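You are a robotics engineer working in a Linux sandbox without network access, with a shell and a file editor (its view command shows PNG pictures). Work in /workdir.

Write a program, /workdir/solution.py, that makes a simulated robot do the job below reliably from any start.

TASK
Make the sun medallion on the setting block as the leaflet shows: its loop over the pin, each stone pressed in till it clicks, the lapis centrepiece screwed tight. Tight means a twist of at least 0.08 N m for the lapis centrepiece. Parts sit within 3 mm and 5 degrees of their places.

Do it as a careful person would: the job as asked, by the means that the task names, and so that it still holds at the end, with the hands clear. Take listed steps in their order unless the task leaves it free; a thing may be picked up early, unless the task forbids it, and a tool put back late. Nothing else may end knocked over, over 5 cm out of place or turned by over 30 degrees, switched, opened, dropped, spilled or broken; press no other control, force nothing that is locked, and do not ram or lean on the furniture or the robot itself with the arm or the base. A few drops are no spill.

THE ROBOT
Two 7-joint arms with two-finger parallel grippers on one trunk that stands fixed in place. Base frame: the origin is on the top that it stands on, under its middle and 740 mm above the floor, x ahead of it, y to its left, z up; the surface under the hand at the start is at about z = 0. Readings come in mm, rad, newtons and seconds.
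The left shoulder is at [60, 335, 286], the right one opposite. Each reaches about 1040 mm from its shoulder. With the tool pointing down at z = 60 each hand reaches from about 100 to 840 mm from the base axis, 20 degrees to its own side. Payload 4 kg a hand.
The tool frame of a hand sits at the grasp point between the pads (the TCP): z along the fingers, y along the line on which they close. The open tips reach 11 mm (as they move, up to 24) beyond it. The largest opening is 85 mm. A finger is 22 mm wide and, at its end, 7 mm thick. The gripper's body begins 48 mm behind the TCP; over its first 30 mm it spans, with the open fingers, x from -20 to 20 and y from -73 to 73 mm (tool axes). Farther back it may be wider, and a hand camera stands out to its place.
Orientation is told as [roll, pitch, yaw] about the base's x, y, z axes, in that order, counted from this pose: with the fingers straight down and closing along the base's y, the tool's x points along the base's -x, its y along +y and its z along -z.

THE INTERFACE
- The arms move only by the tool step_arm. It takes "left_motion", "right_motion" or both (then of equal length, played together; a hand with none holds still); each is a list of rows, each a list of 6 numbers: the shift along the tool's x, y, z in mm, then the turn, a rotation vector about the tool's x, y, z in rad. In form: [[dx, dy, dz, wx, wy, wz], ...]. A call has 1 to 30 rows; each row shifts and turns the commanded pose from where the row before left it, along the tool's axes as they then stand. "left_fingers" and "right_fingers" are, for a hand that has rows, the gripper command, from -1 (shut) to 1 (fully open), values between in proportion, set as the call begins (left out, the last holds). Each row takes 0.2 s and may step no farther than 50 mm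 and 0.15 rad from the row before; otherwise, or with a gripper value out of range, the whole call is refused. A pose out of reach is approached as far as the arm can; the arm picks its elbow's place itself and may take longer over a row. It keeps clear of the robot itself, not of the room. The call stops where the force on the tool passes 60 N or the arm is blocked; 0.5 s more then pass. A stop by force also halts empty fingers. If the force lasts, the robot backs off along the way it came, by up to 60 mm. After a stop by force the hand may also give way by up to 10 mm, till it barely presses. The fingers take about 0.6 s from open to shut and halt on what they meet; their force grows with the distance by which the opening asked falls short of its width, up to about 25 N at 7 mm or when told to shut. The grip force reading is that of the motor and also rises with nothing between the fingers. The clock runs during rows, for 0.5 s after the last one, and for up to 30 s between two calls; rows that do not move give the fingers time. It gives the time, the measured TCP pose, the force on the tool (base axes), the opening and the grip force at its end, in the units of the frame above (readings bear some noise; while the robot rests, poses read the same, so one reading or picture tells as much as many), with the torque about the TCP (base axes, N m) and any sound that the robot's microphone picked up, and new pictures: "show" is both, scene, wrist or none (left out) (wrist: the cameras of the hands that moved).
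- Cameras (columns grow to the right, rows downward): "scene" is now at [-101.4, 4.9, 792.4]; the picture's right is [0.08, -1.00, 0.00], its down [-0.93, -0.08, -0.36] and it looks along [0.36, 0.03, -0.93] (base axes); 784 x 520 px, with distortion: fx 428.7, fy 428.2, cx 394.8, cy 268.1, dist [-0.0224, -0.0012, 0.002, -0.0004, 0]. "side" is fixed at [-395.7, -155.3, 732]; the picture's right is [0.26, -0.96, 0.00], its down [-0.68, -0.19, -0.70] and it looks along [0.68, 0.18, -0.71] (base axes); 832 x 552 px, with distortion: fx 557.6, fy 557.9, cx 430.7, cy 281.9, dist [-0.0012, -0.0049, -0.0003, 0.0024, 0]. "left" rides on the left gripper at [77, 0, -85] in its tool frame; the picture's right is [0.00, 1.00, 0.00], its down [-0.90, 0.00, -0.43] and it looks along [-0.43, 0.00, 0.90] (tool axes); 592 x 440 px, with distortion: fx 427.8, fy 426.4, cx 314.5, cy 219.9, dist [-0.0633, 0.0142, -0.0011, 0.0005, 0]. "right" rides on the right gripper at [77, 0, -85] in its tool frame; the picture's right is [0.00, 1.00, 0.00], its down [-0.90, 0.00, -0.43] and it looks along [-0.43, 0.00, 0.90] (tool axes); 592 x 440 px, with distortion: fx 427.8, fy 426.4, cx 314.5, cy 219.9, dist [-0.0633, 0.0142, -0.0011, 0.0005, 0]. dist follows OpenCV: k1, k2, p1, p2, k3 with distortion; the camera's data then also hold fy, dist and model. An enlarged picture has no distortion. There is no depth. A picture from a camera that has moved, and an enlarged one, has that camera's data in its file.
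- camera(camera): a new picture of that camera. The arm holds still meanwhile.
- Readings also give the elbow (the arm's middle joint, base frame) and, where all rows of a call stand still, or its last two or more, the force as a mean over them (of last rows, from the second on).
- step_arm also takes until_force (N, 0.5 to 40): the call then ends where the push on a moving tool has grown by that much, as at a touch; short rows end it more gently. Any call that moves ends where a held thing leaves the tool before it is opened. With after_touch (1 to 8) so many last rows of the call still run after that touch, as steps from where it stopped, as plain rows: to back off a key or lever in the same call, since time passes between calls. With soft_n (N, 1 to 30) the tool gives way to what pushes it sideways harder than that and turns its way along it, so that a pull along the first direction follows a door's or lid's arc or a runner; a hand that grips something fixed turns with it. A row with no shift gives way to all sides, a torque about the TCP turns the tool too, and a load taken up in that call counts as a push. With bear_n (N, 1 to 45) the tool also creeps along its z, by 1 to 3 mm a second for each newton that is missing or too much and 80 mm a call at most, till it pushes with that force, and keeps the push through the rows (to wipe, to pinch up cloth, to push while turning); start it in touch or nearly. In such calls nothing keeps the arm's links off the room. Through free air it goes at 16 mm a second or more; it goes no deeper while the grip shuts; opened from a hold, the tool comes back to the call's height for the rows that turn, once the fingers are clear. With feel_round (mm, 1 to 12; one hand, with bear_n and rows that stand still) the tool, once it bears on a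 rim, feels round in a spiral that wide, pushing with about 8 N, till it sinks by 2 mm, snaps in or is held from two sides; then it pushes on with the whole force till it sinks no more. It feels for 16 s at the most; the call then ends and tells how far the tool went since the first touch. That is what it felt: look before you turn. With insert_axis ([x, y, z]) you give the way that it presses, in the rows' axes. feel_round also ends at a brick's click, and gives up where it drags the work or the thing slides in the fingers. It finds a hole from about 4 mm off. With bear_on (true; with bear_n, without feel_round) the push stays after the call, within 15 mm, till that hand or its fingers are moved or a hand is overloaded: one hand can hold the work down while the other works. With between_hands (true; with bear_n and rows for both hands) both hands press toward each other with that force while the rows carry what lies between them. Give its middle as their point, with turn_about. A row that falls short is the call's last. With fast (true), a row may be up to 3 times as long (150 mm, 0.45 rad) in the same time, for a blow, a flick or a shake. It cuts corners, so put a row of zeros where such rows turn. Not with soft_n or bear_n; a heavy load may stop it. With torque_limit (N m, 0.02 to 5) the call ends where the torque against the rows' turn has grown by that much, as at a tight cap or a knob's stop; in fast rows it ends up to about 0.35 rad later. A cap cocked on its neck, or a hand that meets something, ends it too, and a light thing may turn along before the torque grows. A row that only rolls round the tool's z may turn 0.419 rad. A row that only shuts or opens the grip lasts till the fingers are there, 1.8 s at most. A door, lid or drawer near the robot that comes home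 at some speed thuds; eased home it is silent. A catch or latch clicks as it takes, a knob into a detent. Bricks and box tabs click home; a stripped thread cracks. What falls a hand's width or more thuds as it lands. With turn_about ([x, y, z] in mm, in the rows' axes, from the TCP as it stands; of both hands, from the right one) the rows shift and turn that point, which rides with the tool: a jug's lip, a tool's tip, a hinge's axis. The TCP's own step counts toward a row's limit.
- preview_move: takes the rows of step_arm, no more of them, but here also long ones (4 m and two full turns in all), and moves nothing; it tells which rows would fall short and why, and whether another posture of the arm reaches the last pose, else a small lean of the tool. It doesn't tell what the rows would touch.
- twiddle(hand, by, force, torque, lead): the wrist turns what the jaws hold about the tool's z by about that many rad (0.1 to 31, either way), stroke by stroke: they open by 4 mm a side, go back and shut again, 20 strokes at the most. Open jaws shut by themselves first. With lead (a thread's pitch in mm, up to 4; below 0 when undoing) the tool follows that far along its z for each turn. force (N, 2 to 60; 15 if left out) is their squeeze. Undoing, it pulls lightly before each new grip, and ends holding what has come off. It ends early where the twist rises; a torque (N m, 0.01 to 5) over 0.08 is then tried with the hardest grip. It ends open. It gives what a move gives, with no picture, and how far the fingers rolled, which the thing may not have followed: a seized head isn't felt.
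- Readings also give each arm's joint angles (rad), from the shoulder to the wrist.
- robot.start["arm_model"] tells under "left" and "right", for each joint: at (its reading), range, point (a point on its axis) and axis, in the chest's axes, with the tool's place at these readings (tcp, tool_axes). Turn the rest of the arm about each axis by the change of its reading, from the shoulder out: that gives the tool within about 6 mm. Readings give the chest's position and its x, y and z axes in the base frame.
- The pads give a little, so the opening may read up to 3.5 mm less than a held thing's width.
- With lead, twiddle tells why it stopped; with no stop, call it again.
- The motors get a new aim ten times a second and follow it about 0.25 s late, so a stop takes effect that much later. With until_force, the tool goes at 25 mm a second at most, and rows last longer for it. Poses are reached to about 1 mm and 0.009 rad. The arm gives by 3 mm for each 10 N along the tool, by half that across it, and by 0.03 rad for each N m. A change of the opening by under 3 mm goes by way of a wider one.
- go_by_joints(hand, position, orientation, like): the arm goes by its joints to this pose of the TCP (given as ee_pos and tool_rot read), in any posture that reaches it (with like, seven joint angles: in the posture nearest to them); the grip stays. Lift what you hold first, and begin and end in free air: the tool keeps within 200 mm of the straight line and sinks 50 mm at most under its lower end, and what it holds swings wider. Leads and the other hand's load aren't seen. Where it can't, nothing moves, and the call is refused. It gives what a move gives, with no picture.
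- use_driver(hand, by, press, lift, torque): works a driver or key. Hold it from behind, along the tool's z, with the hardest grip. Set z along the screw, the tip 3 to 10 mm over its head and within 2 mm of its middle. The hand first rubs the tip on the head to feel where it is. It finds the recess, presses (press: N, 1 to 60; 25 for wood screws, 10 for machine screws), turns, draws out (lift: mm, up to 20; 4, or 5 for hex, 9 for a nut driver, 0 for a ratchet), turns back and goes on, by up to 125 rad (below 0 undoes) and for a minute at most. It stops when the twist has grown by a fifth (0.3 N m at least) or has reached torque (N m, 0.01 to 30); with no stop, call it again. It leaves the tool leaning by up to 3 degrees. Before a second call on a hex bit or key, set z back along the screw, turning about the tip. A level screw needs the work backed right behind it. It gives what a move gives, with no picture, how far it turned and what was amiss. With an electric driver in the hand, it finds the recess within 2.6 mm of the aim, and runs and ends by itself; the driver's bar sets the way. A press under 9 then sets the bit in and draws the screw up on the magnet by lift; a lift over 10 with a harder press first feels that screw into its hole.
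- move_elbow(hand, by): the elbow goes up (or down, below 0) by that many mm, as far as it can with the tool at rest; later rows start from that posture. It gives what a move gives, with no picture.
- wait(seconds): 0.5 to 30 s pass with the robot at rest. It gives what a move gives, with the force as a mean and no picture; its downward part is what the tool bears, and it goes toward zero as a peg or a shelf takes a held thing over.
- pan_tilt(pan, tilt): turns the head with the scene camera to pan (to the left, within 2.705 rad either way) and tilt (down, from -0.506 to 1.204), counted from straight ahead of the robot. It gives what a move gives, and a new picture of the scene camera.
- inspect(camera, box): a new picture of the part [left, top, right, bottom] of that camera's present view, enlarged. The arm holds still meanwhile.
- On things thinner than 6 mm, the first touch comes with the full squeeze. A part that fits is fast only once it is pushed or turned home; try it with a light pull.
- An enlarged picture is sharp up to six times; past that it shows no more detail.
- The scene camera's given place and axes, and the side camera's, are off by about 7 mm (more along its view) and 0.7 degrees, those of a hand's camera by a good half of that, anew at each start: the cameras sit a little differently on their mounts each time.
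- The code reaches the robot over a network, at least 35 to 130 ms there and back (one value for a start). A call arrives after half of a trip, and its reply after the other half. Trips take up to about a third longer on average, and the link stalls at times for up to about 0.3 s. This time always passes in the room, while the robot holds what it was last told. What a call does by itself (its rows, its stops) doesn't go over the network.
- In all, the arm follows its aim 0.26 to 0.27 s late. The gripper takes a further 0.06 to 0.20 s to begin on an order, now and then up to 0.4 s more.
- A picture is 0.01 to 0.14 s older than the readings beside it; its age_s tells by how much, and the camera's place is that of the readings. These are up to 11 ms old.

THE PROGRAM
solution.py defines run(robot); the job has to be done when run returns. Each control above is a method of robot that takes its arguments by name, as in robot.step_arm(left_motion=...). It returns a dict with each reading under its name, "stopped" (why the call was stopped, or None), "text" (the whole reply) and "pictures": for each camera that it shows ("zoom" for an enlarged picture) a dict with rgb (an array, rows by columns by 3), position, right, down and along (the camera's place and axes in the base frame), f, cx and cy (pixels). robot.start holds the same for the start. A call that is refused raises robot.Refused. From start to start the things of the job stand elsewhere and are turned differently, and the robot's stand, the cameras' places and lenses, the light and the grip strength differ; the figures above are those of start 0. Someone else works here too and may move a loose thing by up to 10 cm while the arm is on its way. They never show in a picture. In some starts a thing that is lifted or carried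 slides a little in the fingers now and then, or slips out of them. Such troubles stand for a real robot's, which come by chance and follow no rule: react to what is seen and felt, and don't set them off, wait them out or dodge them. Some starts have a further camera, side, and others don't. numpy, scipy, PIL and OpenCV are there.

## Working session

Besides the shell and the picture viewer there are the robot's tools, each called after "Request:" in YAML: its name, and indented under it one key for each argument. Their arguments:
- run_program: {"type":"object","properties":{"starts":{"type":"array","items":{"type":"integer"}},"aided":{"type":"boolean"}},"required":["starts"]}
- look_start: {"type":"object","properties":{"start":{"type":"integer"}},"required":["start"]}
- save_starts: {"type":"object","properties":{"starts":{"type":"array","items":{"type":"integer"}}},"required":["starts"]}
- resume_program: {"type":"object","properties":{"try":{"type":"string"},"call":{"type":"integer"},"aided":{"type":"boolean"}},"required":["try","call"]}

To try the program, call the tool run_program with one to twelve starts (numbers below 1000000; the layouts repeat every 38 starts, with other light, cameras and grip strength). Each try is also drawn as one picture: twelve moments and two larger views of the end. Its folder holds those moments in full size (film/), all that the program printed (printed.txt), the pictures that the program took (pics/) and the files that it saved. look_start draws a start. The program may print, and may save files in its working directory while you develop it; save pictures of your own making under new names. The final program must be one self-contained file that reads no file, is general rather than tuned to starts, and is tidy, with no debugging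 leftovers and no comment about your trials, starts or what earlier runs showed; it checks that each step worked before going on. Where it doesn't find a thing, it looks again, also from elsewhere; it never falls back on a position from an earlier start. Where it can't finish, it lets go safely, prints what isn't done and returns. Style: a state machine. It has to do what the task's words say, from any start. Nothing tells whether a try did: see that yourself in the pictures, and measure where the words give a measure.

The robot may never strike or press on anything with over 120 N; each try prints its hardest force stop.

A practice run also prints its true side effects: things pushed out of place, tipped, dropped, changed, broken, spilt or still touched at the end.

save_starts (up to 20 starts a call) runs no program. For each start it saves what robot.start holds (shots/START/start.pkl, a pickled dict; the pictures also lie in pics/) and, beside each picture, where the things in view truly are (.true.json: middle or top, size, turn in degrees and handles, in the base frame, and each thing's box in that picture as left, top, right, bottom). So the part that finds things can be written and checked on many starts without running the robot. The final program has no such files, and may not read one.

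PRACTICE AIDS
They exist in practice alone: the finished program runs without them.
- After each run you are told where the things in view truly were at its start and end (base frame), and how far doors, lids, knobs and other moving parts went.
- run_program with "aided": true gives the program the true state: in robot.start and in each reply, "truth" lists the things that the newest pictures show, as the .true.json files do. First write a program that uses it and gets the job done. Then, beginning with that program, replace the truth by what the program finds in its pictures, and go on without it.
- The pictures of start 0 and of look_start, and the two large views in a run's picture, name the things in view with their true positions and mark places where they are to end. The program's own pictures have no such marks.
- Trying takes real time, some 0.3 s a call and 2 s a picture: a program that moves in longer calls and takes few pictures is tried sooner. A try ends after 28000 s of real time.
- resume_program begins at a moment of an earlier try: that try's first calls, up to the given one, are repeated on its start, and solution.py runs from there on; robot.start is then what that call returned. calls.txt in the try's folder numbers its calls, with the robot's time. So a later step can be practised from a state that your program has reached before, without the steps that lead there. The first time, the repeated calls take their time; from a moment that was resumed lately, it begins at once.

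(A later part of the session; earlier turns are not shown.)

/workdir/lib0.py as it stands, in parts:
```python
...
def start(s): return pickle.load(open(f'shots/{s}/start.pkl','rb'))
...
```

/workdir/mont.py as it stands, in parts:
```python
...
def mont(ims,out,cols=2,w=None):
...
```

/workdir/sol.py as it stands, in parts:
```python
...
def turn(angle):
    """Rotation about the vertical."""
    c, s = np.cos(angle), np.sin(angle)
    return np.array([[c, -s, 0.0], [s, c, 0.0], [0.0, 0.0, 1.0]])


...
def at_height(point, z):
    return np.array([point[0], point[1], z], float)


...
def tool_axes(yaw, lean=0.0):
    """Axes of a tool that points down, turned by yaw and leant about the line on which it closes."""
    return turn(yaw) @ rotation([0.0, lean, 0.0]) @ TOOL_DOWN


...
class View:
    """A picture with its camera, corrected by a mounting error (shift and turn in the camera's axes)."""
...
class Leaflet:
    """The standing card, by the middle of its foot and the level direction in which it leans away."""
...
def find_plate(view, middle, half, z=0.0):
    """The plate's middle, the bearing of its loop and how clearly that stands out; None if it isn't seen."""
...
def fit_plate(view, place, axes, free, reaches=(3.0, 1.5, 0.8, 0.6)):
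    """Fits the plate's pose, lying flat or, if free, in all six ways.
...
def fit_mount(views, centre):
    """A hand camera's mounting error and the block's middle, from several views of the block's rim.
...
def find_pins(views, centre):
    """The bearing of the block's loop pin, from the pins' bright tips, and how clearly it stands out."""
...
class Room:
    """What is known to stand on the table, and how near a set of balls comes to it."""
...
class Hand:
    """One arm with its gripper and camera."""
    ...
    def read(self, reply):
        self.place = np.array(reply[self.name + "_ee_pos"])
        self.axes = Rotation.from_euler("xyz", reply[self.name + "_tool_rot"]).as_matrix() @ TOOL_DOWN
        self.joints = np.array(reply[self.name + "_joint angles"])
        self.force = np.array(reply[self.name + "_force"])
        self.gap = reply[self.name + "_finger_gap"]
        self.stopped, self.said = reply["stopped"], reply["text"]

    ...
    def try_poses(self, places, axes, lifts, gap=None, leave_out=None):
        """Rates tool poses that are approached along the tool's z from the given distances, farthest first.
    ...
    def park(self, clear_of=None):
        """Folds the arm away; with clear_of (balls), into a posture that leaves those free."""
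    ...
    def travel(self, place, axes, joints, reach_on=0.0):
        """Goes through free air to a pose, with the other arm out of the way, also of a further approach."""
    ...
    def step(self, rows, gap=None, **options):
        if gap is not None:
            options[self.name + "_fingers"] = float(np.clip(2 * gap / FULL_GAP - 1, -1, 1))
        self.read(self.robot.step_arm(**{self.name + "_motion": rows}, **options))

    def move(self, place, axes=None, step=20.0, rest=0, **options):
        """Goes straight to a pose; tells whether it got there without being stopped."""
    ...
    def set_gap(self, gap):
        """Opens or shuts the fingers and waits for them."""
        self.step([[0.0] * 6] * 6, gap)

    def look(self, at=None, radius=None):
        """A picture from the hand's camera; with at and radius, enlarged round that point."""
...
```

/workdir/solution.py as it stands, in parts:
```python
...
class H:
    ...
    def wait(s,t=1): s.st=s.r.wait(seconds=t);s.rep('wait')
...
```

```bash
cd /workdir; cat dev/p5_plan.py; cat mk.py lib0.py mont.py t11.py dev/base.py
```

```text
# ---------------------------------------------------------------------------- the room

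class Room:
    """What is known to stand on the table, and how near a set of balls comes to it."""

    def __init__(self):
        self.leaflet = None
        self.block = None        # middle of its top
        self.block_turn = None   # bearing of the loop pin
        self.plate = None        # (place, bearing of the loop) while it lies loose
        self.loose = []          # (kind, place) of the loose gems
        self.medallion = False   # whether the plate lies on the block

    def posts(self, leave_out):
        """Upright cylinders (x, y, radius, top) round the block and the loose things, but for one of these."""
        posts = [(*place[:2], *((14.5, 20) if kind == "lapis" else (8.5, 15))) for kind, place in self.loose]
        if self.plate is not None:
            posts += [(*self.plate[0][:2], PLATE_REACH, 7), (*self.plate[0][:2], 9, 20)]
        if leave_out is not None:
            posts = [post for post in posts if level_distance(post, leave_out) > 6]
        if self.block is not None:
            posts.append((*self.block[:2], BLOCK_RADIUS + 2, BLOCK_TOP))
            if self.block_turn is None:
                posts.append((*self.block[:2], 82, 56))
            elif leave_out is None or level_distance(self.block, leave_out) > BLOCK_RADIUS:
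                posts += [(*(self.block + radius * radial(self.block_turn + bearing))[:2], 3, 56) for radius, bearing in PINS]
                posts += [(*(self.block + 57 * radial(self.block_turn + (k + 0.5) * np.pi / 2))[:2], 22, 9) for k in range(4)]
                posts += [(*self.block[:2], 47, 66)] * self.medallion
        return np.array(posts, float).reshape(-1, 4)

    def clearance(self, balls, leave_out=None):
        """The least distance from each set of balls to the things, the leaflet and the wall behind it."""
        centres, radii = balls[..., :3], balls[..., 3]
        least = np.full(radii.shape, 500.0)
        for x, y, radius, top in self.posts(leave_out):
            out, over = level_distance(centres, [x, y]) - radius, centres[..., 2] - top
            least = np.minimum(least, np.where((out > 0) & (over > 0), np.hypot(out, over), np.maximum(out, over)))
        if self.leaflet is not None:
            local = centres - self.leaflet.foot
            back, beside = local @ self.leaflet.back, np.abs(local @ self.leaflet.side) - LEAFLET_HALF
            face = (local[..., 2] * LEAFLET_RUN - back * LEAFLET_TOP) / np.hypot(LEAFLET_RUN, LEAFLET_TOP)
            card = np.maximum(np.maximum(face, beside - 6), local[..., 2] - LEAFLET_TOP - 6) - 4
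            least = np.minimum(least, np.minimum(card, LEAFLET_DEPTH + 10 - back))
        return (least - radii).min(-1)

    def hide_in(self, view):
        """Marks the leaflet, the block and the mast in a view."""
        view.hide_balls(MAST_BALLS[:-1] + [0, 0, 0, 4])
        if self.leaflet is not None:
            view.hide(self.leaflet.corners(5))
        if self.block is not None:
            ring = radial(np.arange(24) * np.pi / 12)
            view.hide(np.r_[self.block + BLOCK_RADIUS * ring, at_height(self.block, 0) + 55 * ring])


def ball_gap(balls, others):
    """The least distance from each set of balls to the other balls."""
    squares = (balls[..., :3] ** 2).sum(-1)[..., None] + (others[:, :3] ** 2).sum(-1) - 2 * balls[..., :3] @ others[:, :3].T
    return (np.sqrt(np.maximum(squares, 0)) - others[:, 3] - balls[..., 3:]).min((-1, -2))


# ---------------------------------------------------------------------------- a hand

class Trouble(Exception):
    """A step went otherwise than planned."""


class NoWay(Trouble):
    """The arm can't get to a pose."""


class Hand:
    """One arm with its gripper and camera."""

    def __init__(self, robot, name, room):
        self.robot, self.name, self.room = robot, name, room
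        self.arm = Arm(robot.start, name)
        self.other = None
        self.mount, self.calibrated = np.zeros(6), False
        self.load = np.zeros((0, 4))   # balls round what it holds, in the tool frame
        self.parked = False
        self.read(robot.start)
        self.aim, self.aim_axes = self.place, self.axes

    def read(self, reply):
        self.place = np.array(reply[self.name + "_ee_pos"])
        self.axes = Rotation.from_euler("xyz", reply[self.name + "_tool_rot"]).as_matrix() @ TOOL_DOWN
        self.joints = np.array(reply[self.name + "_joint angles"])
        self.force = np.array(reply[self.name + "_force"])
        self.gap = reply[self.name + "_finger_gap"]
        self.stopped, self.said = reply["stopped"], reply["text"]

    def balls(self):
        return arm_balls(self.arm, self.joints, self.gap)

    def room_for(self, joints, gap=None, poses=None, leave_out=None, others=None):
        """The least clearance of the arm in each posture; poses, if given, are the exact ones of the tool."""
        tcp, axes, points, _ = self.arm.forward(joints)
        if poses is not None:
            tcp, axes = poses
        shape = hand_balls(self.gap if gap is None else gap)
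        hand, links = placed(np.r_[shape, self.load], tcp, axes), self.arm.link_balls(points)
        whole = np.concatenate([hand, links], 1)
        fixed = np.r_[MAST_BALLS, self.other.arm.column_balls() if others is None else others]
        above_table = hand[:, 16:len(shape), 2] - shape[16:, 3]
        beside_shelves = 610 - np.abs(links[:, :6, 1]) - links[:, :6, 3]
        return np.min([self.room.clearance(whole, leave_out), ball_gap(whole, fixed) - 4,
                       ball_gap(hand, self.arm.column_balls()) - 4, above_table.min(1), beside_shelves.min(1)], 0)

    def try_poses(self, places, axes, lifts, gap=None, leave_out=None):
        """Rates tool poses that are approached along the tool's z from the given distances, farthest first.

        Gives the postures at the first distance and the least clearance on the way; that is -inf if out of reach.
        """
        places, axes = np.atleast_2d(places), np.reshape(axes, (-1, 3, 3))
        first, good = self.arm.reach(places - lifts[0] * axes[:, :, 2], axes)
        joints, least = first.copy(), np.full(len(places), 500.0)
        for lift in lifts:
            good &= self.arm.slack(joints) > 0.1
            if not good.any():
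                break
            poses = places[good] - lift * axes[good, :, 2], axes[good]
            joints[good], reached = self.arm.follow(joints[good], *poses)
            room = self.room_for(joints[good], gap, poses, leave_out)
            least[good] = np.minimum(least[good], np.where(reached, room, -np.inf))
        good &= (self.arm.slack(joints) > 0.1) & (joints[:, 3] > 0.3)
        return first, np.where(good, least, -np.inf)

    def effort(self, joints):
        """A cost for going to these postures and working there."""
        return (np.abs(joints - self.joints).max(-1) + 4 * np.clip(0.45 - self.arm.slack(joints), 0, None)
                + np.abs(joints[..., 2] * np.sin(joints[..., 1])) + np.abs(joints[..., 4]))

    def postures_round(self, headings, out, height):
        """Postures with the tool upright, at these headings and this distance from the shoulder."""
        places = at_height(self.arm.shoulder, height) + out * radial(headings)
        return self.arm.reach(places, np.array([tool_axes(h + np.pi) for h in headings]))[0]

    def rests(self):
        """Folded postures over the arm's own base, the usual one first."""
        return self.postures_round(-self.arm.side * np.array([0.25, 0.9, -0.5, 1.5, -1.2, 2.2, -2.0, 2.8]), 130, 440)

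    def between(self, a, b):
        return np.linspace(a, b, int(np.abs((b - a) * [2, 2, 1, 2, 1, 1, 0.5]).max() / 0.05) + 3)

    def route(self, goal, others=None):
        """Postures that lead to the goal through free air, each joined to the last by a straight run of the joints."""
        ends = np.array([self.joints, goal])
        need = min(14.0, self.room_for(ends, others=others).min() - 2.5)

        def free(a, b):
            way = self.between(a, b)
            tcp = self.arm.forward(way)[0]
            return tcp[:, 2].min() > min(tcp[0, 2], tcp[-1, 2]) - 25 and self.room_for(way, others=others).min() > need

        if free(*ends):
            return [goal]
        tcp, axes, _, _ = self.arm.forward(ends)
        stops = [self.arm.follow(ends, tcp + shift, axes)[0] for shift in (60 * UP, 150 * UP, 260 * UP, -70 * axes[:, :, 2])]
        headings = -self.arm.side * np.linspace(-0.6, 2.9, 11)
        stops += [self.postures_round(headings, *shape) for shape in ((130, 440), (210, 260), (300, 180), (380, 330))]
        stops = np.concatenate(stops)
        stops = np.concatenate([np.c_[stops[:, :6], np.full(len(stops), roll)] for roll in ends[:, 6]])
        stops = stops[(self.arm.slack(stops) > 0.05) & (self.room_for(stops, others=others) > need + 4)]
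        nodes = np.r_[ends, stops]
        costs = np.abs(nodes[:, None] - nodes).max(-1) + 0.3 * np.abs(nodes[:, None] - nodes)[..., :6].sum(-1) + 0.4
        checked = set()
        for _ in range(400):
            before = dijkstra(costs, indices=1, return_predecessors=True)[1]
            if before[0] < 0:
                break
            path = [0]
            while path[-1] != 1:
                path.append(before[path[-1]])
            for a, b in zip(path, path[1:]):
                if (a, b) not in checked and not free(nodes[a], nodes[b]):
                    costs[a, b] = costs[b, a] = np.inf
                    break
                checked.add((a, b))
            else:
                return list(nodes[path[1:]])
        raise NoWay(f"the {self.name} arm finds no free way")

    def run_joints(self, joints, pose=None):
        place, axes = pose or [part[0] for part in self.arm.forward(joints)[:2]]
        angles = Rotation.from_matrix(axes @ TOOL_DOWN).as_euler("xyz")
        try:
            self.read(self.robot.go_by_joints(hand=self.name, position=place.tolist(), orientation=angles.tolist(),
                                              like=joints.tolist()))
        except self.robot.Refused as refusal:
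            raise NoWay(f"the {self.name} arm can't go there: {refusal}")
        self.aim, self.aim_axes = (self.place, self.axes) if self.stopped else (place, axes)
        if self.stopped:
            raise Trouble(f"the {self.name} arm was stopped: {self.stopped}")

    def park(self, clear_of=None):
        """Folds the arm away; with clear_of (balls), into a posture that leaves those free."""
        if self.parked and (clear_of is None or ball_gap(self.balls()[9:], clear_of) > 30):
            return
        rests = self.rests()
        rests = rests[self.room_for(rests, others=self.other.balls()) > 15]
        if clear_of is not None:
            gaps = [ball_gap(arm_balls(self.arm, rest, self.gap)[9:], clear_of) for rest in rests]
            rests = rests[np.argsort(-np.minimum(gaps, 45), kind="stable")]
        for rest in rests[:3]:
            rest[6] = np.clip(self.joints[6], -2.0, 2.0)
            try:
                for joints in self.route(rest, self.other.balls()):
                    self.run_joints(joints)
            except NoWay:
                continue
            self.parked = True
            return
        raise NoWay(f"the {self.name} arm can't be folded away")

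    def travel(self, place, axes, joints, reach_on=0.0):
        """Goes through free air to a pose, with the other arm out of the way, also of a further approach."""
        self.other.park()
        way = self.route(joints)
        last = self.arm.follow(joints, place + reach_on * axes[:, 2], axes)[0][0]
        swept = np.concatenate([np.linspace(a, b, 5) for a, b in zip([self.joints] + way, way + [last])])
        self.other.park(np.concatenate([arm_balls(self.arm, posture, self.gap)[9:] for posture in swept]))
        self.parked = False
        for stop in way[:-1]:
            self.run_joints(stop)
        self.run_joints(joints, (place, axes))

    def rows_to(self, place, axes, step):
        spin = Rotation.from_matrix(self.aim_axes.T @ axes).as_rotvec()
        count = min(28, int(max(np.linalg.norm(place - self.aim) / step, np.linalg.norm(spin) / 0.08)) + 1)
        return [[*((self.aim_axes @ rotation(spin * i / count)).T @ (place - self.aim) / count).tolist(),
                 *(spin / count).tolist()] for i in range(count)]

    def step(self, rows, gap=None, **options):
        if gap is not None:
            options[self.name + "_fingers"] = float(np.clip(2 * gap / FULL_GAP - 1, -1, 1))
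        self.read(self.robot.step_arm(**{self.name + "_motion": rows}, **options))

    def move(self, place, axes=None, step=20.0, rest=0, **options):
        """Goes straight to a pose; tells whether it got there without being stopped."""
        axes = self.aim_axes if axes is None else axes
        way = place - self.aim
        self.step(self.rows_to(place, axes, step) + [[0.0] * 6] * rest, **options)
        if self.stopped and "row's line" in self.stopped:
            self.aim, self.aim_axes = self.aim + way * ((self.place - self.aim) @ way) / (way @ way + 1e-9), axes
        elif self.stopped or np.linalg.norm(self.place - place) > 6 or np.abs(self.axes - axes).max() > 0.04:
            self.aim, self.aim_axes = self.place, self.axes
            return False
        else:
            self.aim, self.aim_axes = place, axes
        return not self.stopped

    def set_gap(self, gap):
        """Opens or shuts the fingers and waits for them."""
        self.step([[0.0] * 6] * 6, gap)

    def look(self, at=None, radius=None):
        """A picture from the hand's camera; with at and radius, enlarged round that point."""
        if at is None:
            picture = self.robot.camera(camera=self.name)["pictures"][self.name]
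        else:
            picture = self.robot.inspect(camera=self.name, box=self.box_round(at, radius))["pictures"]["zoom"]
        view = View(picture, self.mount)
        for hull in finger_hulls(self.gap, 1.0 if self.calibrated else 6.0):
            view.hide(self.place + hull @ self.axes.T)
        return view

    def camera_for(self, place, axes):
        """The view, without its picture, that the camera would have with the tool at this pose."""
        picture = self.robot.start["pictures"][self.name]
        turned = axes @ CAMERA_AXES
        return View(dict(picture, position=place + axes @ CAMERA_AT, right=turned[:, 0], down=turned[:, 1],
                         along=turned[:, 2]), self.mount)

    def box_round(self, at, radius):
        view = self.camera_for(self.place, self.axes)
        size = np.array(view.rgb.shape[1::-1], float)
        half = size / size[1] * min(radius * view.focal[0] / np.linalg.norm(at - view.origin), size[1] / 2)
        middle = np.clip(view.project(at), half, size - half)
        return [int(round(edge)) for edge in np.r_[middle - half, middle + half]]


import glob
def source(): return ''.join(open(f).read() for f in sorted(glob.glob('/workdir/dev/p[0-9]_*.py')))
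open('/workdir/sol.py','w').write(source())
import pickle, json, numpy as np, cv2
np.set_printoptions(precision=3, suppress=True, linewidth=200)
def proj(c,P):
    P=np.asarray(P,float)-c['position']
    x=P@c['right'];y=P@c['down'];z=P@c['along']
    x=x/z;y=y/z
    if 'dist' in c:
        k1,k2,p1,p2,k3=c['dist'];r=x*x+y*y;g=1+k1*r+k2*r*r+k3*r**3
        x,y=x*g+2*p1*x*y+p2*(r+2*x*x),y*g+p1*(r+2*y*y)+2*p2*x*y
    return np.stack([c['f']*x+c['cx'],c.get('fy',c['f'])*y+c['cy']],-1)
def warp(c,P):
    uv=proj(c,P).astype(np.float32)
    return cv2.remap(c['rgb'],uv[...,0],uv[...,1],cv2.INTER_CUBIC)
def start(s): return pickle.load(open(f'shots/{s}/start.pkl','rb'))
def truth(s): return json.load(open(f'shots/{s}/pics/000_scene.true.json'))['things']
import sys, cv2, numpy as np
def mont(ims,out,cols=2,w=None):
    H=max(i.shape[0] for i in ims);W=max(i.shape[1] for i in ims)
    rows=(len(ims)+cols-1)//cols
    M=np.zeros((H*rows,W*cols,3),np.uint8)
    for k,i in enumerate(ims):
        if i.ndim==2: i=cv2.cvtColor(i,cv2.COLOR_GRAY2BGR)
        M[k//cols*H:k//cols*H+i.shape[0],k%cols*W:k%cols*W+i.shape[1]]=i
    if w and M.shape[1]>w: M=cv2.resize(M,None,fx=w/M.shape[1],fy=w/M.shape[1],interpolation=cv2.INTER_AREA)
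    cv2.imwrite(out,M)
if __name__=='__main__':
    ims=[cv2.putText(cv2.imread(f),f.split('/')[-1][:-4],(5,18),0,0.6,(0,0,255),2) for f in sys.argv[3:]]
    mont(ims,sys.argv[1],int(sys.argv[2]),1600)
import mk,time
from sol import *
from lib0 import start,truth
np.set_printoptions(precision=1,suppress=True,linewidth=200)
class Fake:
    class Refused(Exception): pass
    def __init__(s,d): s.start=d;s.st=dict(d);s.log=[]
    def go_by_joints(s,hand,position,orientation,like):
        s.log.append((hand,np.array(s.st[hand+'_joint angles']),np.array(like)))
        s.st=dict(s.st);s.st[hand+'_ee_pos']=position;s.st[hand+'_tool_rot']=orientation;s.st[hand+'_joint angles']=like;return s.st
def setup(s):
    d=start(s);T=truth(s);r=Fake(d);room=Room()
    tl=T[-1];f=np.radians(tl['yaw']+90);room.leaflet=Leaflet(np.array(tl['centre'])-radial(f)*96.5,f)
    v=View(d['pictures']['scene']);B=find_block(v,np.array([300,0.]),420)
    G=find_gems(v,np.array([200,0.]),560,1.5);off=[]
    for t in T[1:-1]:
        off+=[p[:2]-t['centre'][:2] for k,p in G if t['name'].startswith(k) and level_distance(p,t['centre'])<45]
    room.block=at_height(B[:2]-np.median(off,0),45);room.block_turn=f
    room.loose=[(t['name'].split()[0],at_height(t['centre'],0)) for t in T[1:-1]]
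    room.plate=(at_height(T[0]['centre'],0),np.radians(T[0]['yaw']+90))
    L,R=Hand(r,'left',room),Hand(r,'right',room);L.other,R.other=R,L
    return r,room,L,R
if __name__=='__main__':
  for s in range(40):
    r,room,L,R=setup(s);t0=time.time()
    c0=[h.room_for(h.joints,others=h.other.balls())[0] for h in(L,R)]
    out=''
    for h in(R,L):
        n=len(r.log)
        try: h.park()
        except Trouble as e: out+=str(e)
        W=np.concatenate([h.between(a,b) for _,a,b in r.log[n:]]);tcp,_,P,_=h.arm.forward(W)
        out+=f" {h.name} legs {len(r.log)-n} zmin {tcp[:,2].min()-tcp[0,2]:.0f} |y| tcp {abs(tcp[0,1]):.0f}>{abs(tcp[:,1]).max():.0f} elb {abs(P[0,3,1]):.0f}>{abs(P[:,3,1]).max():.0f}"
    P=np.array([p for k,p in room.loose])
    dl=[(room.leaflet.foot-p)@room.leaflet.back for p in P if abs((p-room.leaflet.foot)@room.leaflet.side)<230]
    print(s,np.array(c0),out,f"| blk {room.block[:2]} leaf {(room.leaflet.foot-room.block)@room.leaflet.back:.0f} gem-blk {level_distance(P,room.block).min():.0f} gem-leaf {min(dl):.0f} gg {np.sort(level_distance(P[:,None],P),1)[:,1].min():.0f} pl-blk {level_distance(room.plate[0],room.block):.0f} {time.time()-t0:.1f}s")
import numpy as np, pickle
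from scipy.spatial.transform import Rotation as Rot
np.set_printoptions(precision=3, suppress=True, linewidth=200)
R0=np.diag([-1.,1,-1])
def toolR(rpy): return Rot.from_euler('xyz',rpy).as_matrix()@R0
LOG=[]
class H:
    def __init__(s,robot,name):
        s.r=robot;s.n=name;s.st=robot.start;s.sync()
    def sync(s): s.p,s.R=s.meas()
    def meas(s): return np.array(s.st[s.n+'_ee_pos']),toolR(s.st[s.n+'_tool_rot'])
    def rows(s,p,R,v=40,w=0.14):
        rv=Rot.from_matrix(s.R.T@R).as_rotvec()
        n=int(max(np.linalg.norm(p-s.p)/v,np.linalg.norm(rv)/w))+1
        out=[]
        for i in range(n):
            Ri=s.R@Rot.from_rotvec(rv*i/n).as_matrix()
            out.append([float(x) for x in list(Ri.T@(p-s.p)/n)+list(rv/n)])
        return out
    def go(s,p=None,rpy=None,v=40,w=0.14,g=None,still=0,R=None,tag='',**k):
        p=s.p if p is None else np.array(p,float)
        if R is None: R=s.R if rpy is None else toolR(rpy)
        rows=s.rows(p,R,v,w)+[[0]*6]*still
        if g is not None: k[s.n+'_fingers']=g
        while rows:
            s.st=s.r.step_arm(**{s.n+'_motion':rows[:30]},**k);rows=rows[30:]
            if s.st['stopped']: break
        s.p,s.R=p,R
        s.rep(tag)
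        if s.st['stopped']: s.sync()
        return s.st
    def rep(s,tag=''):
        p,R=s.meas();n=s.n;st=s.st
        ex=[l for l in st['text'].split('\n') if not l.startswith(('time_s','left_','right_','left joints','right joints','chest','head','stopped in','stops so','hardest'))]
        print(f"{tag} t{st['time_s']} p{p} e{np.round(p-s.p,1)} r{Rot.from_matrix(R@s.R.T).as_rotvec()} F{st[n+'_force']} T{st[n+'_wrist_torque']} g{st[n+'_finger_gap']}/{st[n+'_finger_force']}",(st['stopped'] or '')[:90],ex or '')
    def wait(s,t=1): s.st=s.r.wait(seconds=t);s.rep('wait')
    def pic(s,tag,box=None):
        st=s.r.inspect(camera=s.n,box=box) if box else s.r.camera(camera=s.n)
        c=st['pictures']['zoom' if box else s.n]
        LOG.append(dict(tag=tag,hand=s.n,pic=c,st={k:v for k,v in st.items() if k!='pictures'},cmd=(s.p,s.R)))
        return st
def dump(): pickle.dump(LOG,open('log.pkl','wb'))
def find(st,name): return [t for t in st['truth'] if t['name'].startswith(name)] if isinstance(st['truth'],list) else [t for t in st['truth']['things'] if t['name'].startswith(name)]
```

View /workdir/start0/pics/000_scene.png

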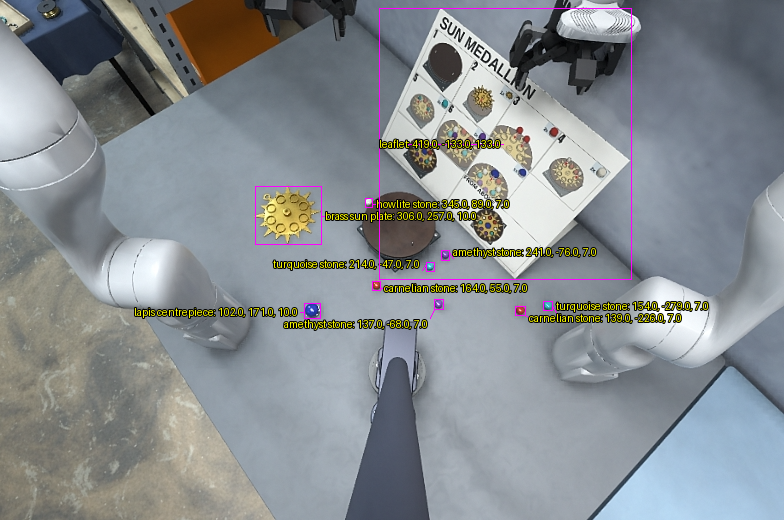

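```bash
cd /workdir; cat shots/10/pics/000_scene.true.json | head -c 2500; echo; ls runs runs/*; ls v | head -80; cat t10.py
```

```text
{"time_s": 0.0, "things": [{"name": "brass sun plate", "centre": [416.0, 298.0, 10.0], "size": [138.0, 139.0, 20.0], "yaw": -2.0, "tilt": 0, "foot_top_z": [0.0, 20.0], "box": [293, 157, 345, 202]}, {"name": "carnelian stone", "centre": [356.0, 92.0, 7.0], "size": [16.0, 16.0, 15.0], "yaw": 18.0, "tilt": 0, "foot_top_z": [0.0, 15.0], "box": [391, 205, 397, 213]}, {"name": "carnelian stone", "centre": [442.0, -254.0, 7.0], "size": [16.0, 16.0, 15.0], "yaw": -1.0, "tilt": 0, "foot_top_z": [0.0, 15.0], "box": [533, 196, 541, 204]}, {"name": "howlite stone", "centre": [390.0, -268.0, 7.0], "size": [16.0, 16.0, 15.0], "yaw": 66.0, "tilt": 0, "foot_top_z": [0.0, 15.0], "box": [538, 215, 546, 223]}, {"name": "howlite stone", "centre": [370.0, -80.0, 7.0], "size": [16.0, 16.0, 15.0], "yaw": 18.0, "tilt": 0, "foot_top_z": [0.0, 15.0], "box": [462, 210, 469, 218]}, {"name": "turquoise stone", "centre": [399.0, -35.0, 7.0], "size": [16.0, 16.0, 15.0], "yaw": -89.0, "tilt": 0, "foot_top_z": [0.0, 15.0], "box": [444, 198, 451, 206]}, {"name": "turquoise stone", "centre": [453.0, -99.0, 7.0], "size": [16.0, 16.0, 15.0], "yaw": -144.0, "tilt": 0, "foot_top_z": [0.0, 15.0], "box": [472, 183, 479, 191]}, {"name": "amethyst stone", "centre": [241.0, -59.0, 7.0], "size": [16.0, 16.0, 15.0], "yaw": 2.0, "tilt": 0, "foot_top_z": [0.0, 15.0], "box": [447, 258, 454, 265]}, {"name": "amethyst stone", "centre": [391.0, 153.0, 7.0], "size": [16.0, 16.0, 15.0], "yaw": 129.0, "tilt": 0, "foot_top_z": [0.0, 15.0], "box": [369, 190, 375, 197]}, {"name": "lapis centrepiece", "centre": [319.0, 34.0, 10.0], "size": [28.0, 28.0, 20.0], "yaw": -122.0, "tilt": 0, "foot_top_z":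 [0.0, 20.0], "box": [409, 220, 421, 232]}, {"name": "leaflet", "centre": [636.0, 65.0, 133.0], "size": [420.0, 193.0, 265.0], "yaw": -90.0, "tilt": 0, "foot_top_z": [0.0, 265.0], "box": [336, 7, 532, 163]}]}
runs:
003_start1
004_start10
005_start10

runs/003_start1:
P.pkl
calls.txt
film
film.png
pics
printed.txt
solution.py

runs/004_start10:
calls.txt
film
film.png
log.pkl
pics
printed.txt
solution.py

runs/005_start10:
calls.txt
film
film.png
log.pkl
pics
printed.txt
solution.py
a.png
b.png
c.png
sc0.png
sc12.png
sc16.png
sc20.png
sc24.png
sc28.png
sc32.png
sc36.png
sc4.png
sc8.png
import mk,time
from sol import *
from lib0 import start,truth
from mont import mont
np.set_printoptions(precision=1,suppress=True)
ims=[]
for s in range(40):
    d=start(s);T=truth(s);t0=time.time()
    v=View(d['pictures']['scene'])
    for h in('left','right'):
        b=arm_balls(Arm(d,h),d[h+'_joint angles'],85);b[:,3]+=10;v.hide_balls(b)
    b=mast_balls(d['head pan, tilt'][0]);b[:,3]+=6;v.hide_balls(b)
    L=find_leaflet(v);tl=[t for t in T if t['name']=='leaflet'][0];f=np.radians(tl['yaw']+90)
    out=f"{s} leaf "+('NONE' if L is None else f"{(L.foot-(np.array(tl['centre'])*[1,1,0]-radial(f)*96.5))[:2]} {np.degrees(L.facing-f):.1f}")
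    B=find_block(v,np.array([300,0.]),420);out+=f' blk {B[:2] if B is not None else None} d{(L.foot-B)@L.back:.0f}'
    v.hide(L.corners(6))
    P=find_plate(v,np.array([250,0.]),520);tp=T[0]
    out+=' plate '+('NONE' if P is None else f"{(P[0]-tp['centre'])[:2]} {np.degrees(wrap(P[1]-np.radians(tp['yaw']+90))):.0f} {P[2]:.3f}")
    v.hide(np.r_[B+radial(np.arange(16)*np.pi/8)*73,at_height(B,0)+radial(np.arange(16)*np.pi/8)*60])
    G=find_gems(v,np.array([200,0.]),560,1.5);miss=[];used=set()
    for t in T[1:-1]:
        m=[i for i,(k,p) in enumerate(G) if t['name'].startswith(k) and level_distance(p,t['centre'])<32]
        if m: used|=set(m)
        else: miss.append((t['name'][:4],t['centre'][:2],int(v.sees(v.project(np.array(t['centre']))))))
    print(out,'miss',miss,'extra',[(k[:4],p[:2].round().tolist()) for i,(k,p) in enumerate(G) if i not in used],f'{time.time()-t0:.1f}s')
    if s in(0,6,17,35):
        im=v.rgb[:,:,::-1].copy();im[v.clear==0,2]=255;ims.append(im)
mont(ims,'v/c.png',2,1300)
```

```bash
cd /workdir; python3 -c "
import pickle,cv2
from mont import mont
for r in ('004_start10','005_start10'):
    L=pickle.load(open(f'runs/{r}/log.pkl','rb'))
    for i,l in enumerate(L): print(r,i,l['tag'],l['pic']['rgb'].shape,l['cmd'][0].round(),round(l['pic']['f']))
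L=pickle.load(open('runs/004_start10/log.pkl','rb'))
mont([L[i]['pic']['rgb'][:,:,::-1] for i in (3,5,7,8,11,17)],'v/a.png',3,1700)
"; cat dev/e2.py
```

```text
004_start10 0 pl (440, 592, 3) [416. 298. 110.] 428
004_start10 1 pl (440, 592, 3) [416. 298.  45.] 428
004_start10 2 plate (444, 592, 3) [416. 298.  75.] 589
004_start10 3 plate (444, 592, 3) [416. 298.  75.] 589
004_start10 4 plate (444, 592, 3) [416. 298.  75.] 589
004_start10 5 plate (444, 592, 3) [416. 298. 150.] 802
004_start10 6 plate (444, 592, 3) [416. 298. 150.] 802
004_start10 7 plate (444, 592, 3) [416. 298.  75.] 589
004_start10 8 plate (444, 592, 3) [426. 311.  68.] 589
004_start10 9 fing (440, 592, 3) [300. 150.  35.] 428
004_start10 10 fing (440, 592, 3) [300. 150.  35.] 428
004_start10 11 fing (440, 592, 3) [300. 150.  35.] 428
004_start10 12 fing (440, 592, 3) [300. 150.  35.] 428
004_start10 13 fing (440, 592, 3) [300. 150.  35.] 428
004_start10 14 block (440, 592, 3) [420.  20. 130.] 428
004_start10 15 block (444, 592, 3) [425.  20. 140.] 523
004_start10 16 block (444, 592, 3) [425.  20. 140.] 523
004_start10 17 block (444, 592, 3) [425.  20. 140.] 523
004_start10 18 block (440, 592, 3) [380.  20.  90.] 428
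def prev(h,p,rpy=None):
    R=h.R if rpy is None else toolR(rpy)
    r=h.r.preview_move(**{h.n+'_motion':h.rows(np.array(p,float),R,10)[:30]});print('PREV',p,r['text'][:600].replace('\n',' | '));return r
def run(robot):
    L=H(robot,'left');Rr=H(robot,'right')
    jgo(Rr,[220,-280,320],[0,0,-1.6]);jgo(L,[220,280,320],[0,0,1.6])
    st=robot.pan_tilt(pan=0,tilt=1.204);LOG.append(dict(tag='scene',pic=st['pictures']['scene']));print(st['text'][-200:])
    jgo(L,[300,150,200],[0,0,1.6]);jgo(L,[300,150,200],[0,0,4.6]);jgo(L,[300,150,200],[0,0,0]);L.wait()
    L.go([300,150,150],still=2)
    jgo(L,[330,0,330],[0,1.3,0]);L.pic('mast')
    jgo(L,[300,150,300],[0,0,1.6])
    R=Rot.from_euler('x',-0.6).as_matrix()@toolR([0,0,1.57+3.14])
    jgo(L,[0,150,200],[0,0,3.14]);L.pic('mast')
    jgo(L,[0,150,200],Rot.from_euler('x',-0.5).as_matrix()@toolR([0,0,1.57+3.14]));L.pic('mast')
    jgo(L,[-100,100,130],[0,0,3.14]);r=prev(L,[-100,-100,130]);print(r.keys())
    jgo(L,[-100,100,40],[0,0,3.14]);prev(L,[-100,-100,40]);prev(L,[100,100,40]);prev(L,[0,0,40])
    jgo(L,[0,100,130],[0,0,3.14]);prev(L,[0,0,130])
    jgo(L,[150,50,130],[0,0,3.14]);jgo(L,[200,0,130],[0,0,3.14]);prev(L,[0,0,130]);jgo(L,[200,0,40],[0,0,3.14]);prev(L,[0,0,40])
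    prev(L,[150,-280,40]);prev(L,[100,280,40])
    dump()Traceback (most recent call last):
  File "<string>", line 6, in <module>
    for i,l in enumerate(L): print(r,i,l['tag'],l['pic']['rgb'].shape,l['cmd'][0].round(),round(l['pic']['f']))
                                                                      ~^^^^^^^
KeyError: 'cmd'
```

View /workdir/v/a.png

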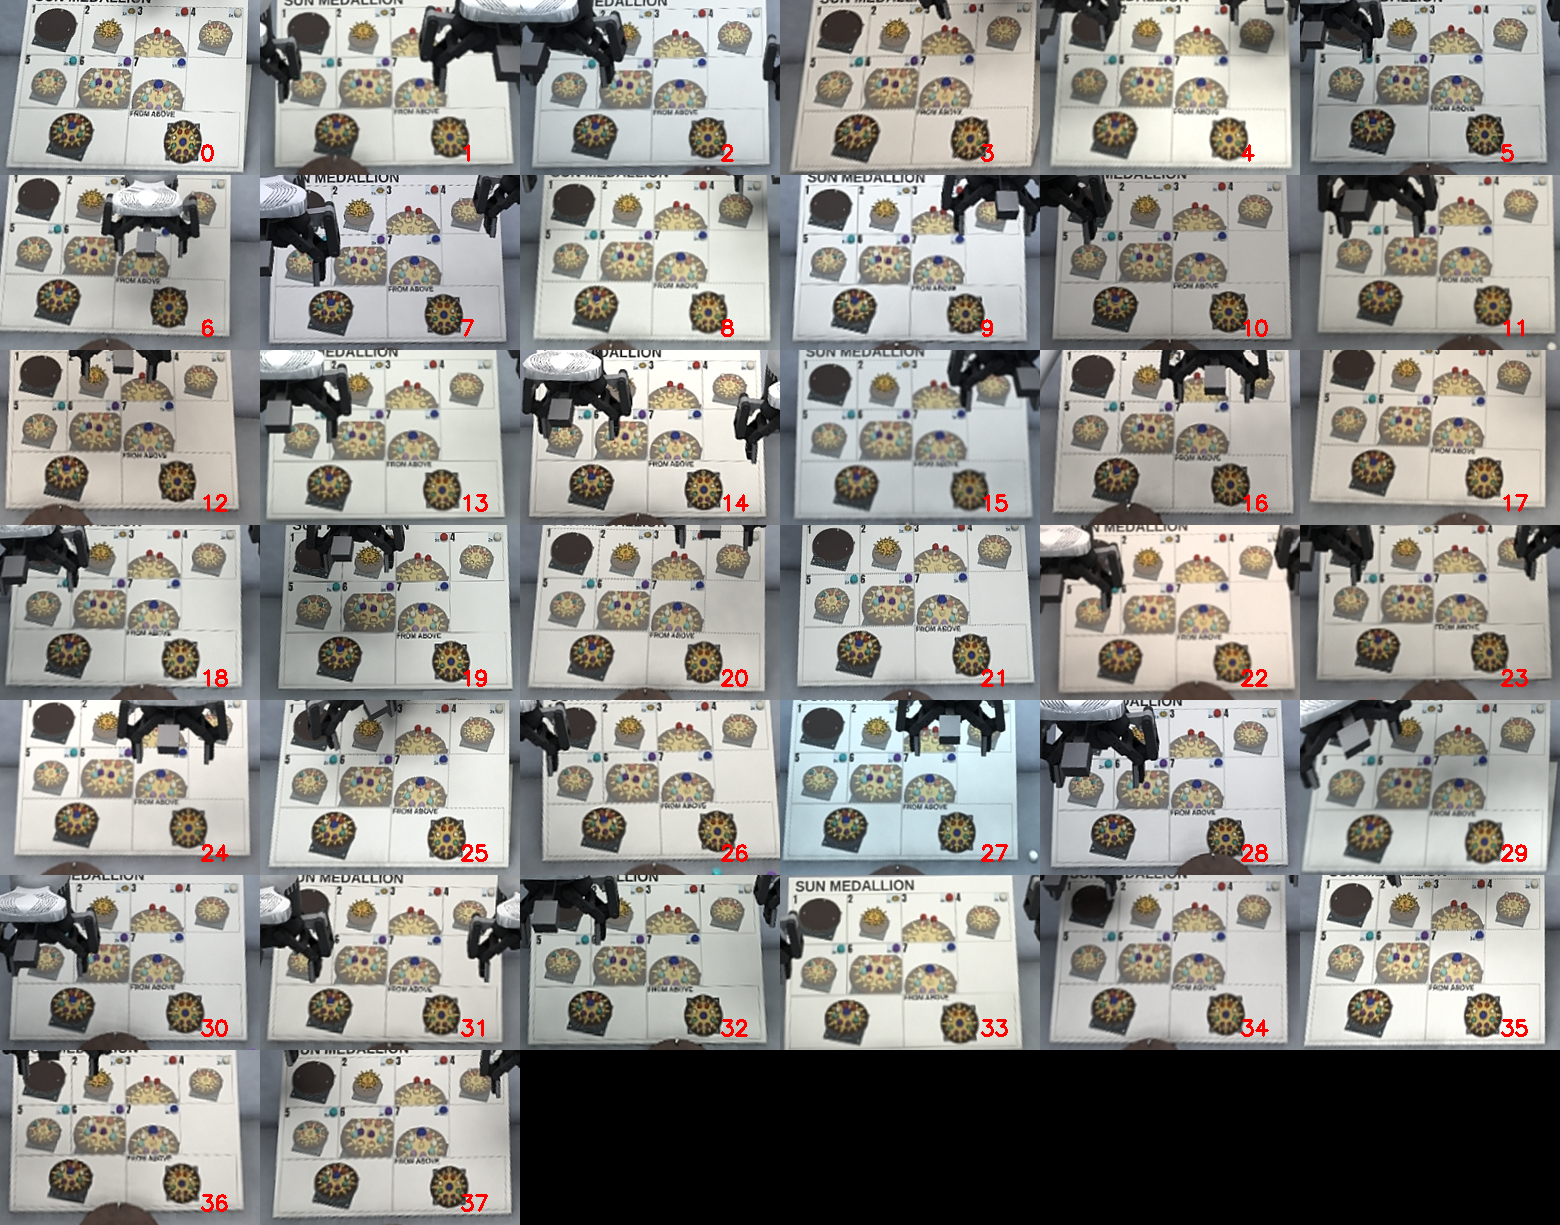

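```bash
cd /workdir; python3 -c "
import pickle,cv2
from mont import mont
L=pickle.load(open('runs/004_start10/log.pkl','rb'))
mont([L[i]['pic']['rgb'][:,:,::-1] for i in (3,5,7,8,11,17)],'v/a.png',3,1700)
"
```

```text
(no output)
```

View /workdir/v/a.png

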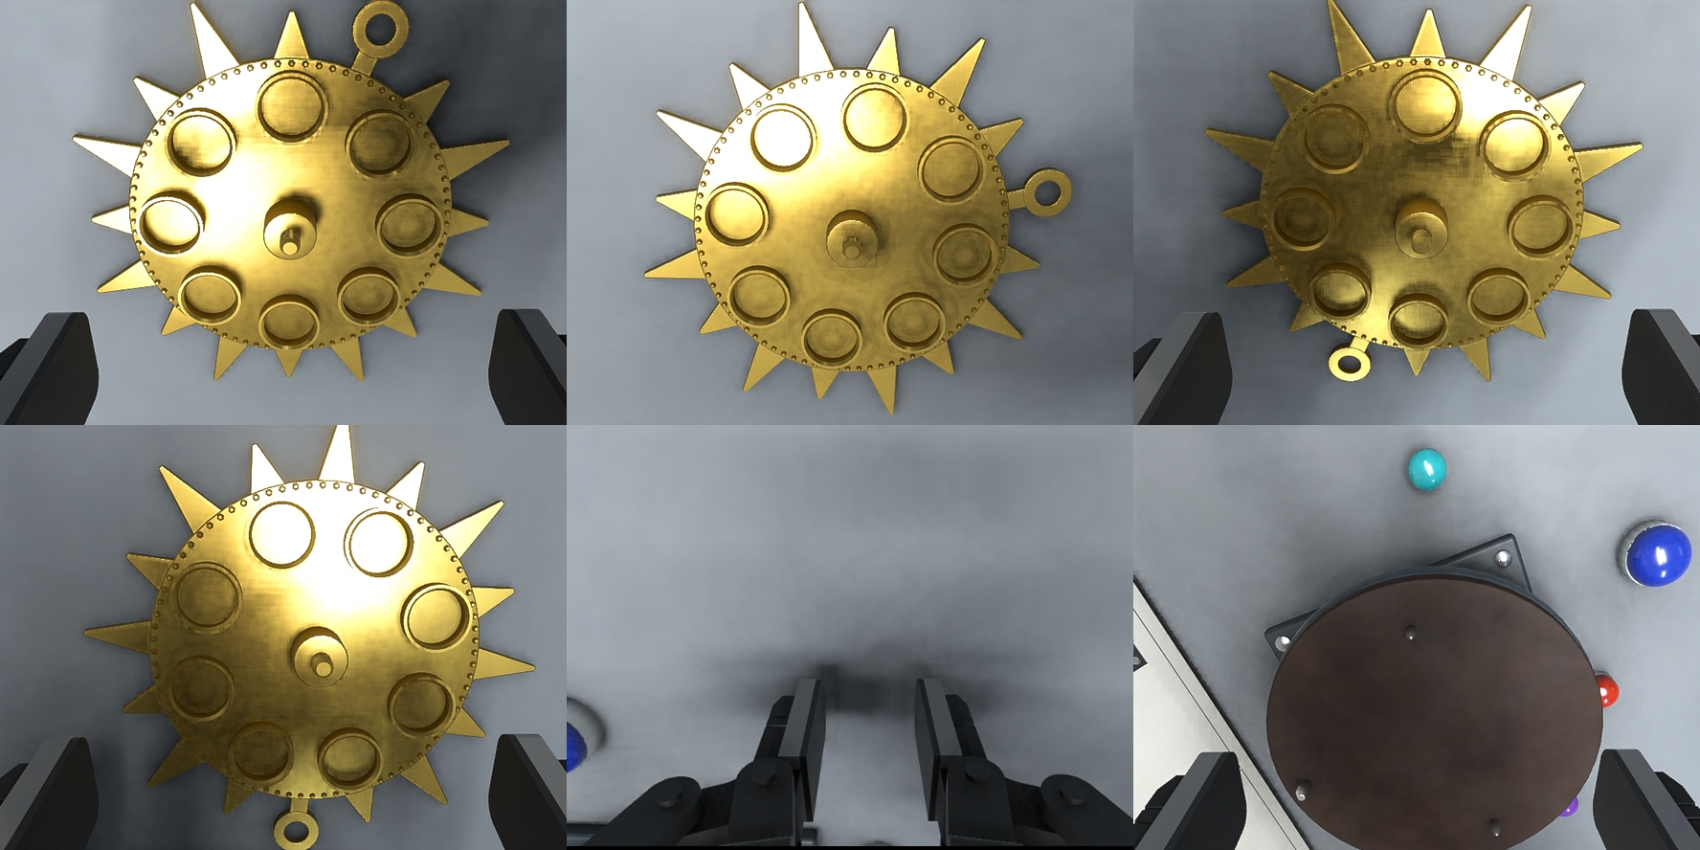

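```bash
cd /workdir; cat > dev/hook.py <<'EOF'

# ======== development harness (not part of the final program)
import pickle, sys, time, traceback, re
np.set_printoptions(precision=2, suppress=True, linewidth=200)
LOG=[];TRACE=[];CALLS=[0]
_vi=View.__init__
def _init(self,picture,*a,**k):
    _vi(self,picture,*a,**k);self.picture=picture
View.__init__=_init
_look=Hand.look
def _lk(self,*a,**k):
    v=_look(self,*a,**k)
    p=dict(v.picture);p['rgb']=cv2.imencode('.png',p['rgb'])[1]
    LOG.append(dict(tag=sys._getframe(1).f_code.co_name,call=CALLS[0],hand=self.name,place=self.place,axes=self.axes,gap=self.gap,picture=p,mount=self.mount.copy(),calibrated=self.calibrated,truth=Proxy.truth))
    note('   pic',len(LOG)-1,LOG[-1]['tag'])
    return v
Hand.look=_lk
def note(*a):
    TRACE.append(f'[{CALLS[0]}] '+' '.join(f'{x:.2f}' if isinstance(x,(float,np.floating)) else str(x) for x in a))
def say(*a):
    note(*a);print(TRACE[-1])
class Proxy:
    truth=None
    def __init__(s,r): s.r=r;s.start=r.start;s.Refused=r.Refused;Proxy.truth=r.start.get('truth');s.t=0
    def __getattr__(s,n):
        f=getattr(s.r,n)
        def g(**k):
            CALLS[0]+=1
            try: st=f(**k)
            except s.Refused as e: note(n,'REFUSED',e);raise
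            if st.get('truth'): Proxy.truth=st['truth']
            h=k.get('hand') or ('left' if 'left_motion' in k else 'right' if 'right_motion' in k else None)
            if h and h+'_ee_pos' in st:
                s.t=st['time_s']
                ex=[l for l in st['text'].split('\n') if l and not l.startswith(('time_s','left_','right_','left joints','right joints','chest','head','stopped in','stops so','hardest'))]
                o={a:b for a,b in k.items() if a not in('hand','position','orientation','like','left_motion','right_motion')}
                note(f"  {n[:5]} {h[0]} t{st['time_s']} p{st[h+'_ee_pos']} r{st[h+'_tool_rot']} F{st[h+'_force']} T{st[h+'_wrist_torque']} g{st[h+'_finger_gap']}/{st[h+'_finger_force']} q7 {st[h+'_joint angles'][6]}",o or '',(st['stopped'] or '')[:110],ex or '')
            return st
        return g
def dump():
    pickle.dump(LOG,open('log.pkl','wb'));open('trace.txt','w').write('\n'.join(TRACE)+'\n')
def harness(f):
    def run(robot):
        t0=time.time();p=Proxy(robot)
        try: f(p)
        except Exception: traceback.print_exc(file=sys.stdout)
        finally: dump();print(f'calls {CALLS[0]} pics {len(LOG)} sim {p.t} real {time.time()-t0:.0f} cpu {time.process_time():.0f}')
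    return run
def keep(name,room,*hands,**more):
    pickle.dump(dict(room={k:((v.foot,v.facing) if k=='leaflet' else v) for k,v in room.__dict__.items()},hands={h.name:dict(mount=h.mount,calibrated=h.calibrated,parked=h.parked,aim=h.aim,aim_axes=h.aim_axes,load=h.load) for h in hands},more=more),open(f'{name}.pkl','wb'));say('kept',name,'at call',CALLS[0])
def pair(robot,room):
    L,R=Hand(robot,'left',room),Hand(robot,'right',room);L.other,R.other=R,L;return L,R
def restore(robot,path,first):
    d=pickle.load(open(path,'rb'));room=Room();room.__dict__.update(d['room']);room.leaflet=Leaflet(*room.leaflet)
    st=pickle.load(open(first,'rb'));pics=st['pictures'];st.update(robot.start);st['pictures']=pics;robot.start=st
    L,R=pair(robot,room)
    for h in(L,R): h.__dict__.update(d['hands'][h.name])
    return room,L,R,d['more']
EOF
cat > mk.py <<'EOF'
import glob,sys
def source(): return ''.join(open(f).read() for f in sorted(glob.glob('/workdir/dev/p[0-9]_*.py')))
open('/workdir/sol.py','w').write(source())
if __name__=='__main__':
    a=sys.argv[1]
    if a=='final': s=source().rstrip()+'\n'
    elif a=='dev': s=source()+open('/workdir/dev/hook.py').read()+open('/workdir/dev/spy.py').read()+'\nrun=harness(run)\n'
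    else: s=source()+open('/workdir/dev/hook.py').read()+open(f'/workdir/dev/{a}.py').read()+'\nrun=harness(run)\n'
    compile(s,'solution.py','exec');open('/workdir/solution.py','w').write(s)
EOF
cat > dev/e3.py <<'EOF'
def goto(h,place,axes,reach_on=0):
    q,c=h.try_poses(place,axes,[0])
    h.travel(np.array(place,float),axes,q[0],reach_on)
def run(robot):
    room=Room();room.leaflet=Leaflet([539.5,65,0],0.);room.block=np.array([435,65.,45]);room.plate=(np.array([416,298.,0]),np.radians(88))
    room.loose=[(t['name'].split()[0],at_height(t['centre'],0)) for t in robot.start['truth'] if 'stone' in t['name'] or 'lapis' in t['name']]
    L,R=pair(robot,room)
    R.park()
    views=[];head=np.arctan2(*(room.block-L.arm.shoulder)[1::-1])
    for roll,z,side in((2.1,135,25),(0.7,200,-50),(-0.7,125,-25),(-2.1,190,50)):
        A=tool_axes(head+np.pi+roll);p=at_height(room.block,z)+A@[(z-135)*0.4,side,0]
        goto(L,p,A);L.step([[0.]*6]);views.append(L.look())
    m,c,q=fit_mount(views,room.block);say('mount',m[:3],m[3:]*1000,c,q)
    L.mount,L.calibrated,room.block=m,True,c
    b,s=find_pins(views,c);say('pins',np.degrees(b),s);room.block_turn=b
    L.set_gap(0);A=L.aim_axes
    L.move(at_height(c,85),A);L.move(at_height(c,60),until_force=2,step=2,rest=0);robot.wait(seconds=1)
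    say('block touch',L.place,L.force)
    L.move(at_height(c,130));L.set_gap(85)
    A=tool_axes(np.radians(90));P=room.plate[0]
    goto(L,at_height(P,110),A);L.step([[0.]*6]);v=L.look(P,85)
    f=find_plate(v,P,60);say('rough',f)
    p,ax,q=fit_plate(v,f[0],turn(f[1]),False);say('plate',p,np.degrees(np.arctan2(ax[1,0],ax[0,0])),q)
    room.plate=(p,np.arctan2(ax[1,0],ax[0,0]))
    L.set_gap(0)
    for off,z in(([0,0,0],50),(ax@[19,0,0],35)):
        L.move(at_height(p+off,55));L.move(at_height(p+off,z));L.move(at_height(p+off,20),until_force=2,step=2);say('plate touch',L.place,L.force);L.look(p,70);L.move(at_height(p+off,55))
    L.move(at_height(p,60),gap=28,rest=4)
    keep('s1',room,L,R)
EOF
python3 mk.py e3
```

```text
(no output)
```

Request:
run_program:
  starts: [10]
  aided: true

```text
start 10: the program ran to its end; ended at 66 s after 34 calls; force stops 0; side effects: none; picture: runs/006_start10/film.png
truly, at the start (base frame, mm): brass sun plate middle [416.0, 298.0, 10.0], turned -2.0 degrees; carnelian stone middle [356.0, 92.0, 7.0], turned 18.0 degrees; carnelian stone middle [442.0, -254.0, 7.0], turned -1.0 degrees; howlite stone middle [390.0, -268.0, 7.0], turned 66.0 degrees; howlite stone middle [370.0, -80.0, 7.0], turned 18.0 degrees; turquoise stone middle [399.0, -35.0, 7.0], turned -89.0 degrees; turquoise stone middle [453.0, -99.0, 7.0], turned -144.0 degrees; amethyst stone middle [241.0, -59.0, 7.0], turned 2.0 degrees; amethyst stone middle [391.0, 153.0, 7.0], turned 129.0 degrees; lapis centrepiece middle [319.0, 34.0, 10.0], turned -122.0 degrees; leaflet middle [636.0, 65.0, 133.0], turned -90.0 degrees
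truly, at the end (base frame, mm): brass sun plate middle [416.0, 298.0, 10.0], turned -2.0 degrees; carnelian stone middle [356.0, 92.0, 7.0], turned 18.0 degrees; carnelian stone middle [442.0, -254.0, 7.0], turned -1.0 degrees; howlite stone middle [390.0, -268.0, 7.0], turned 66.0 degrees; howlite stone middle [370.0, -80.0, 7.0], turned 18.0 degrees; turquoise stone middle [399.0, -35.0, 7.0], turned -89.0 degrees; turquoise stone middle [453.0, -99.0, 7.0], turned -144.0 degrees; amethyst stone middle [241.0, -59.0, 7.0], turned 2.0 degrees; amethyst stone middle [391.0, 153.0, 7.0], turned 129.0 degrees; lapis centrepiece middle [319.0, 34.0, 10.0], turned -122.0 degrees; leaflet middle [636.0, 65.0, 133.0], turned -90.0 degrees
[13] mount [ 0.51  1.02 -1.14] [-2.44 -5.14  5.21] [435.09  65.28  45.  ] 0.88
[13] pins 0.07 2.76
[17] block touch [435.5  65.3  69.9] [-0.3  0.8  1.5]
[22] rough (array([416. , 298.5,   0. ]), np.float64(1.5358897417550104), np.float64(0.054218231885780455))
[22] plate [415.78 298.53   0.  ] 87.73 0.81
[26] plate touch [415.3 298.4  43.9] [-0.5 -0.2  0.9]
[31] plate touch [416.  317.2  31.2] [0.1 0.7 0.6]
[34] kept s1 at call 34
calls 34 pics 7 sim 65.5 real 43 cpu 2
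```

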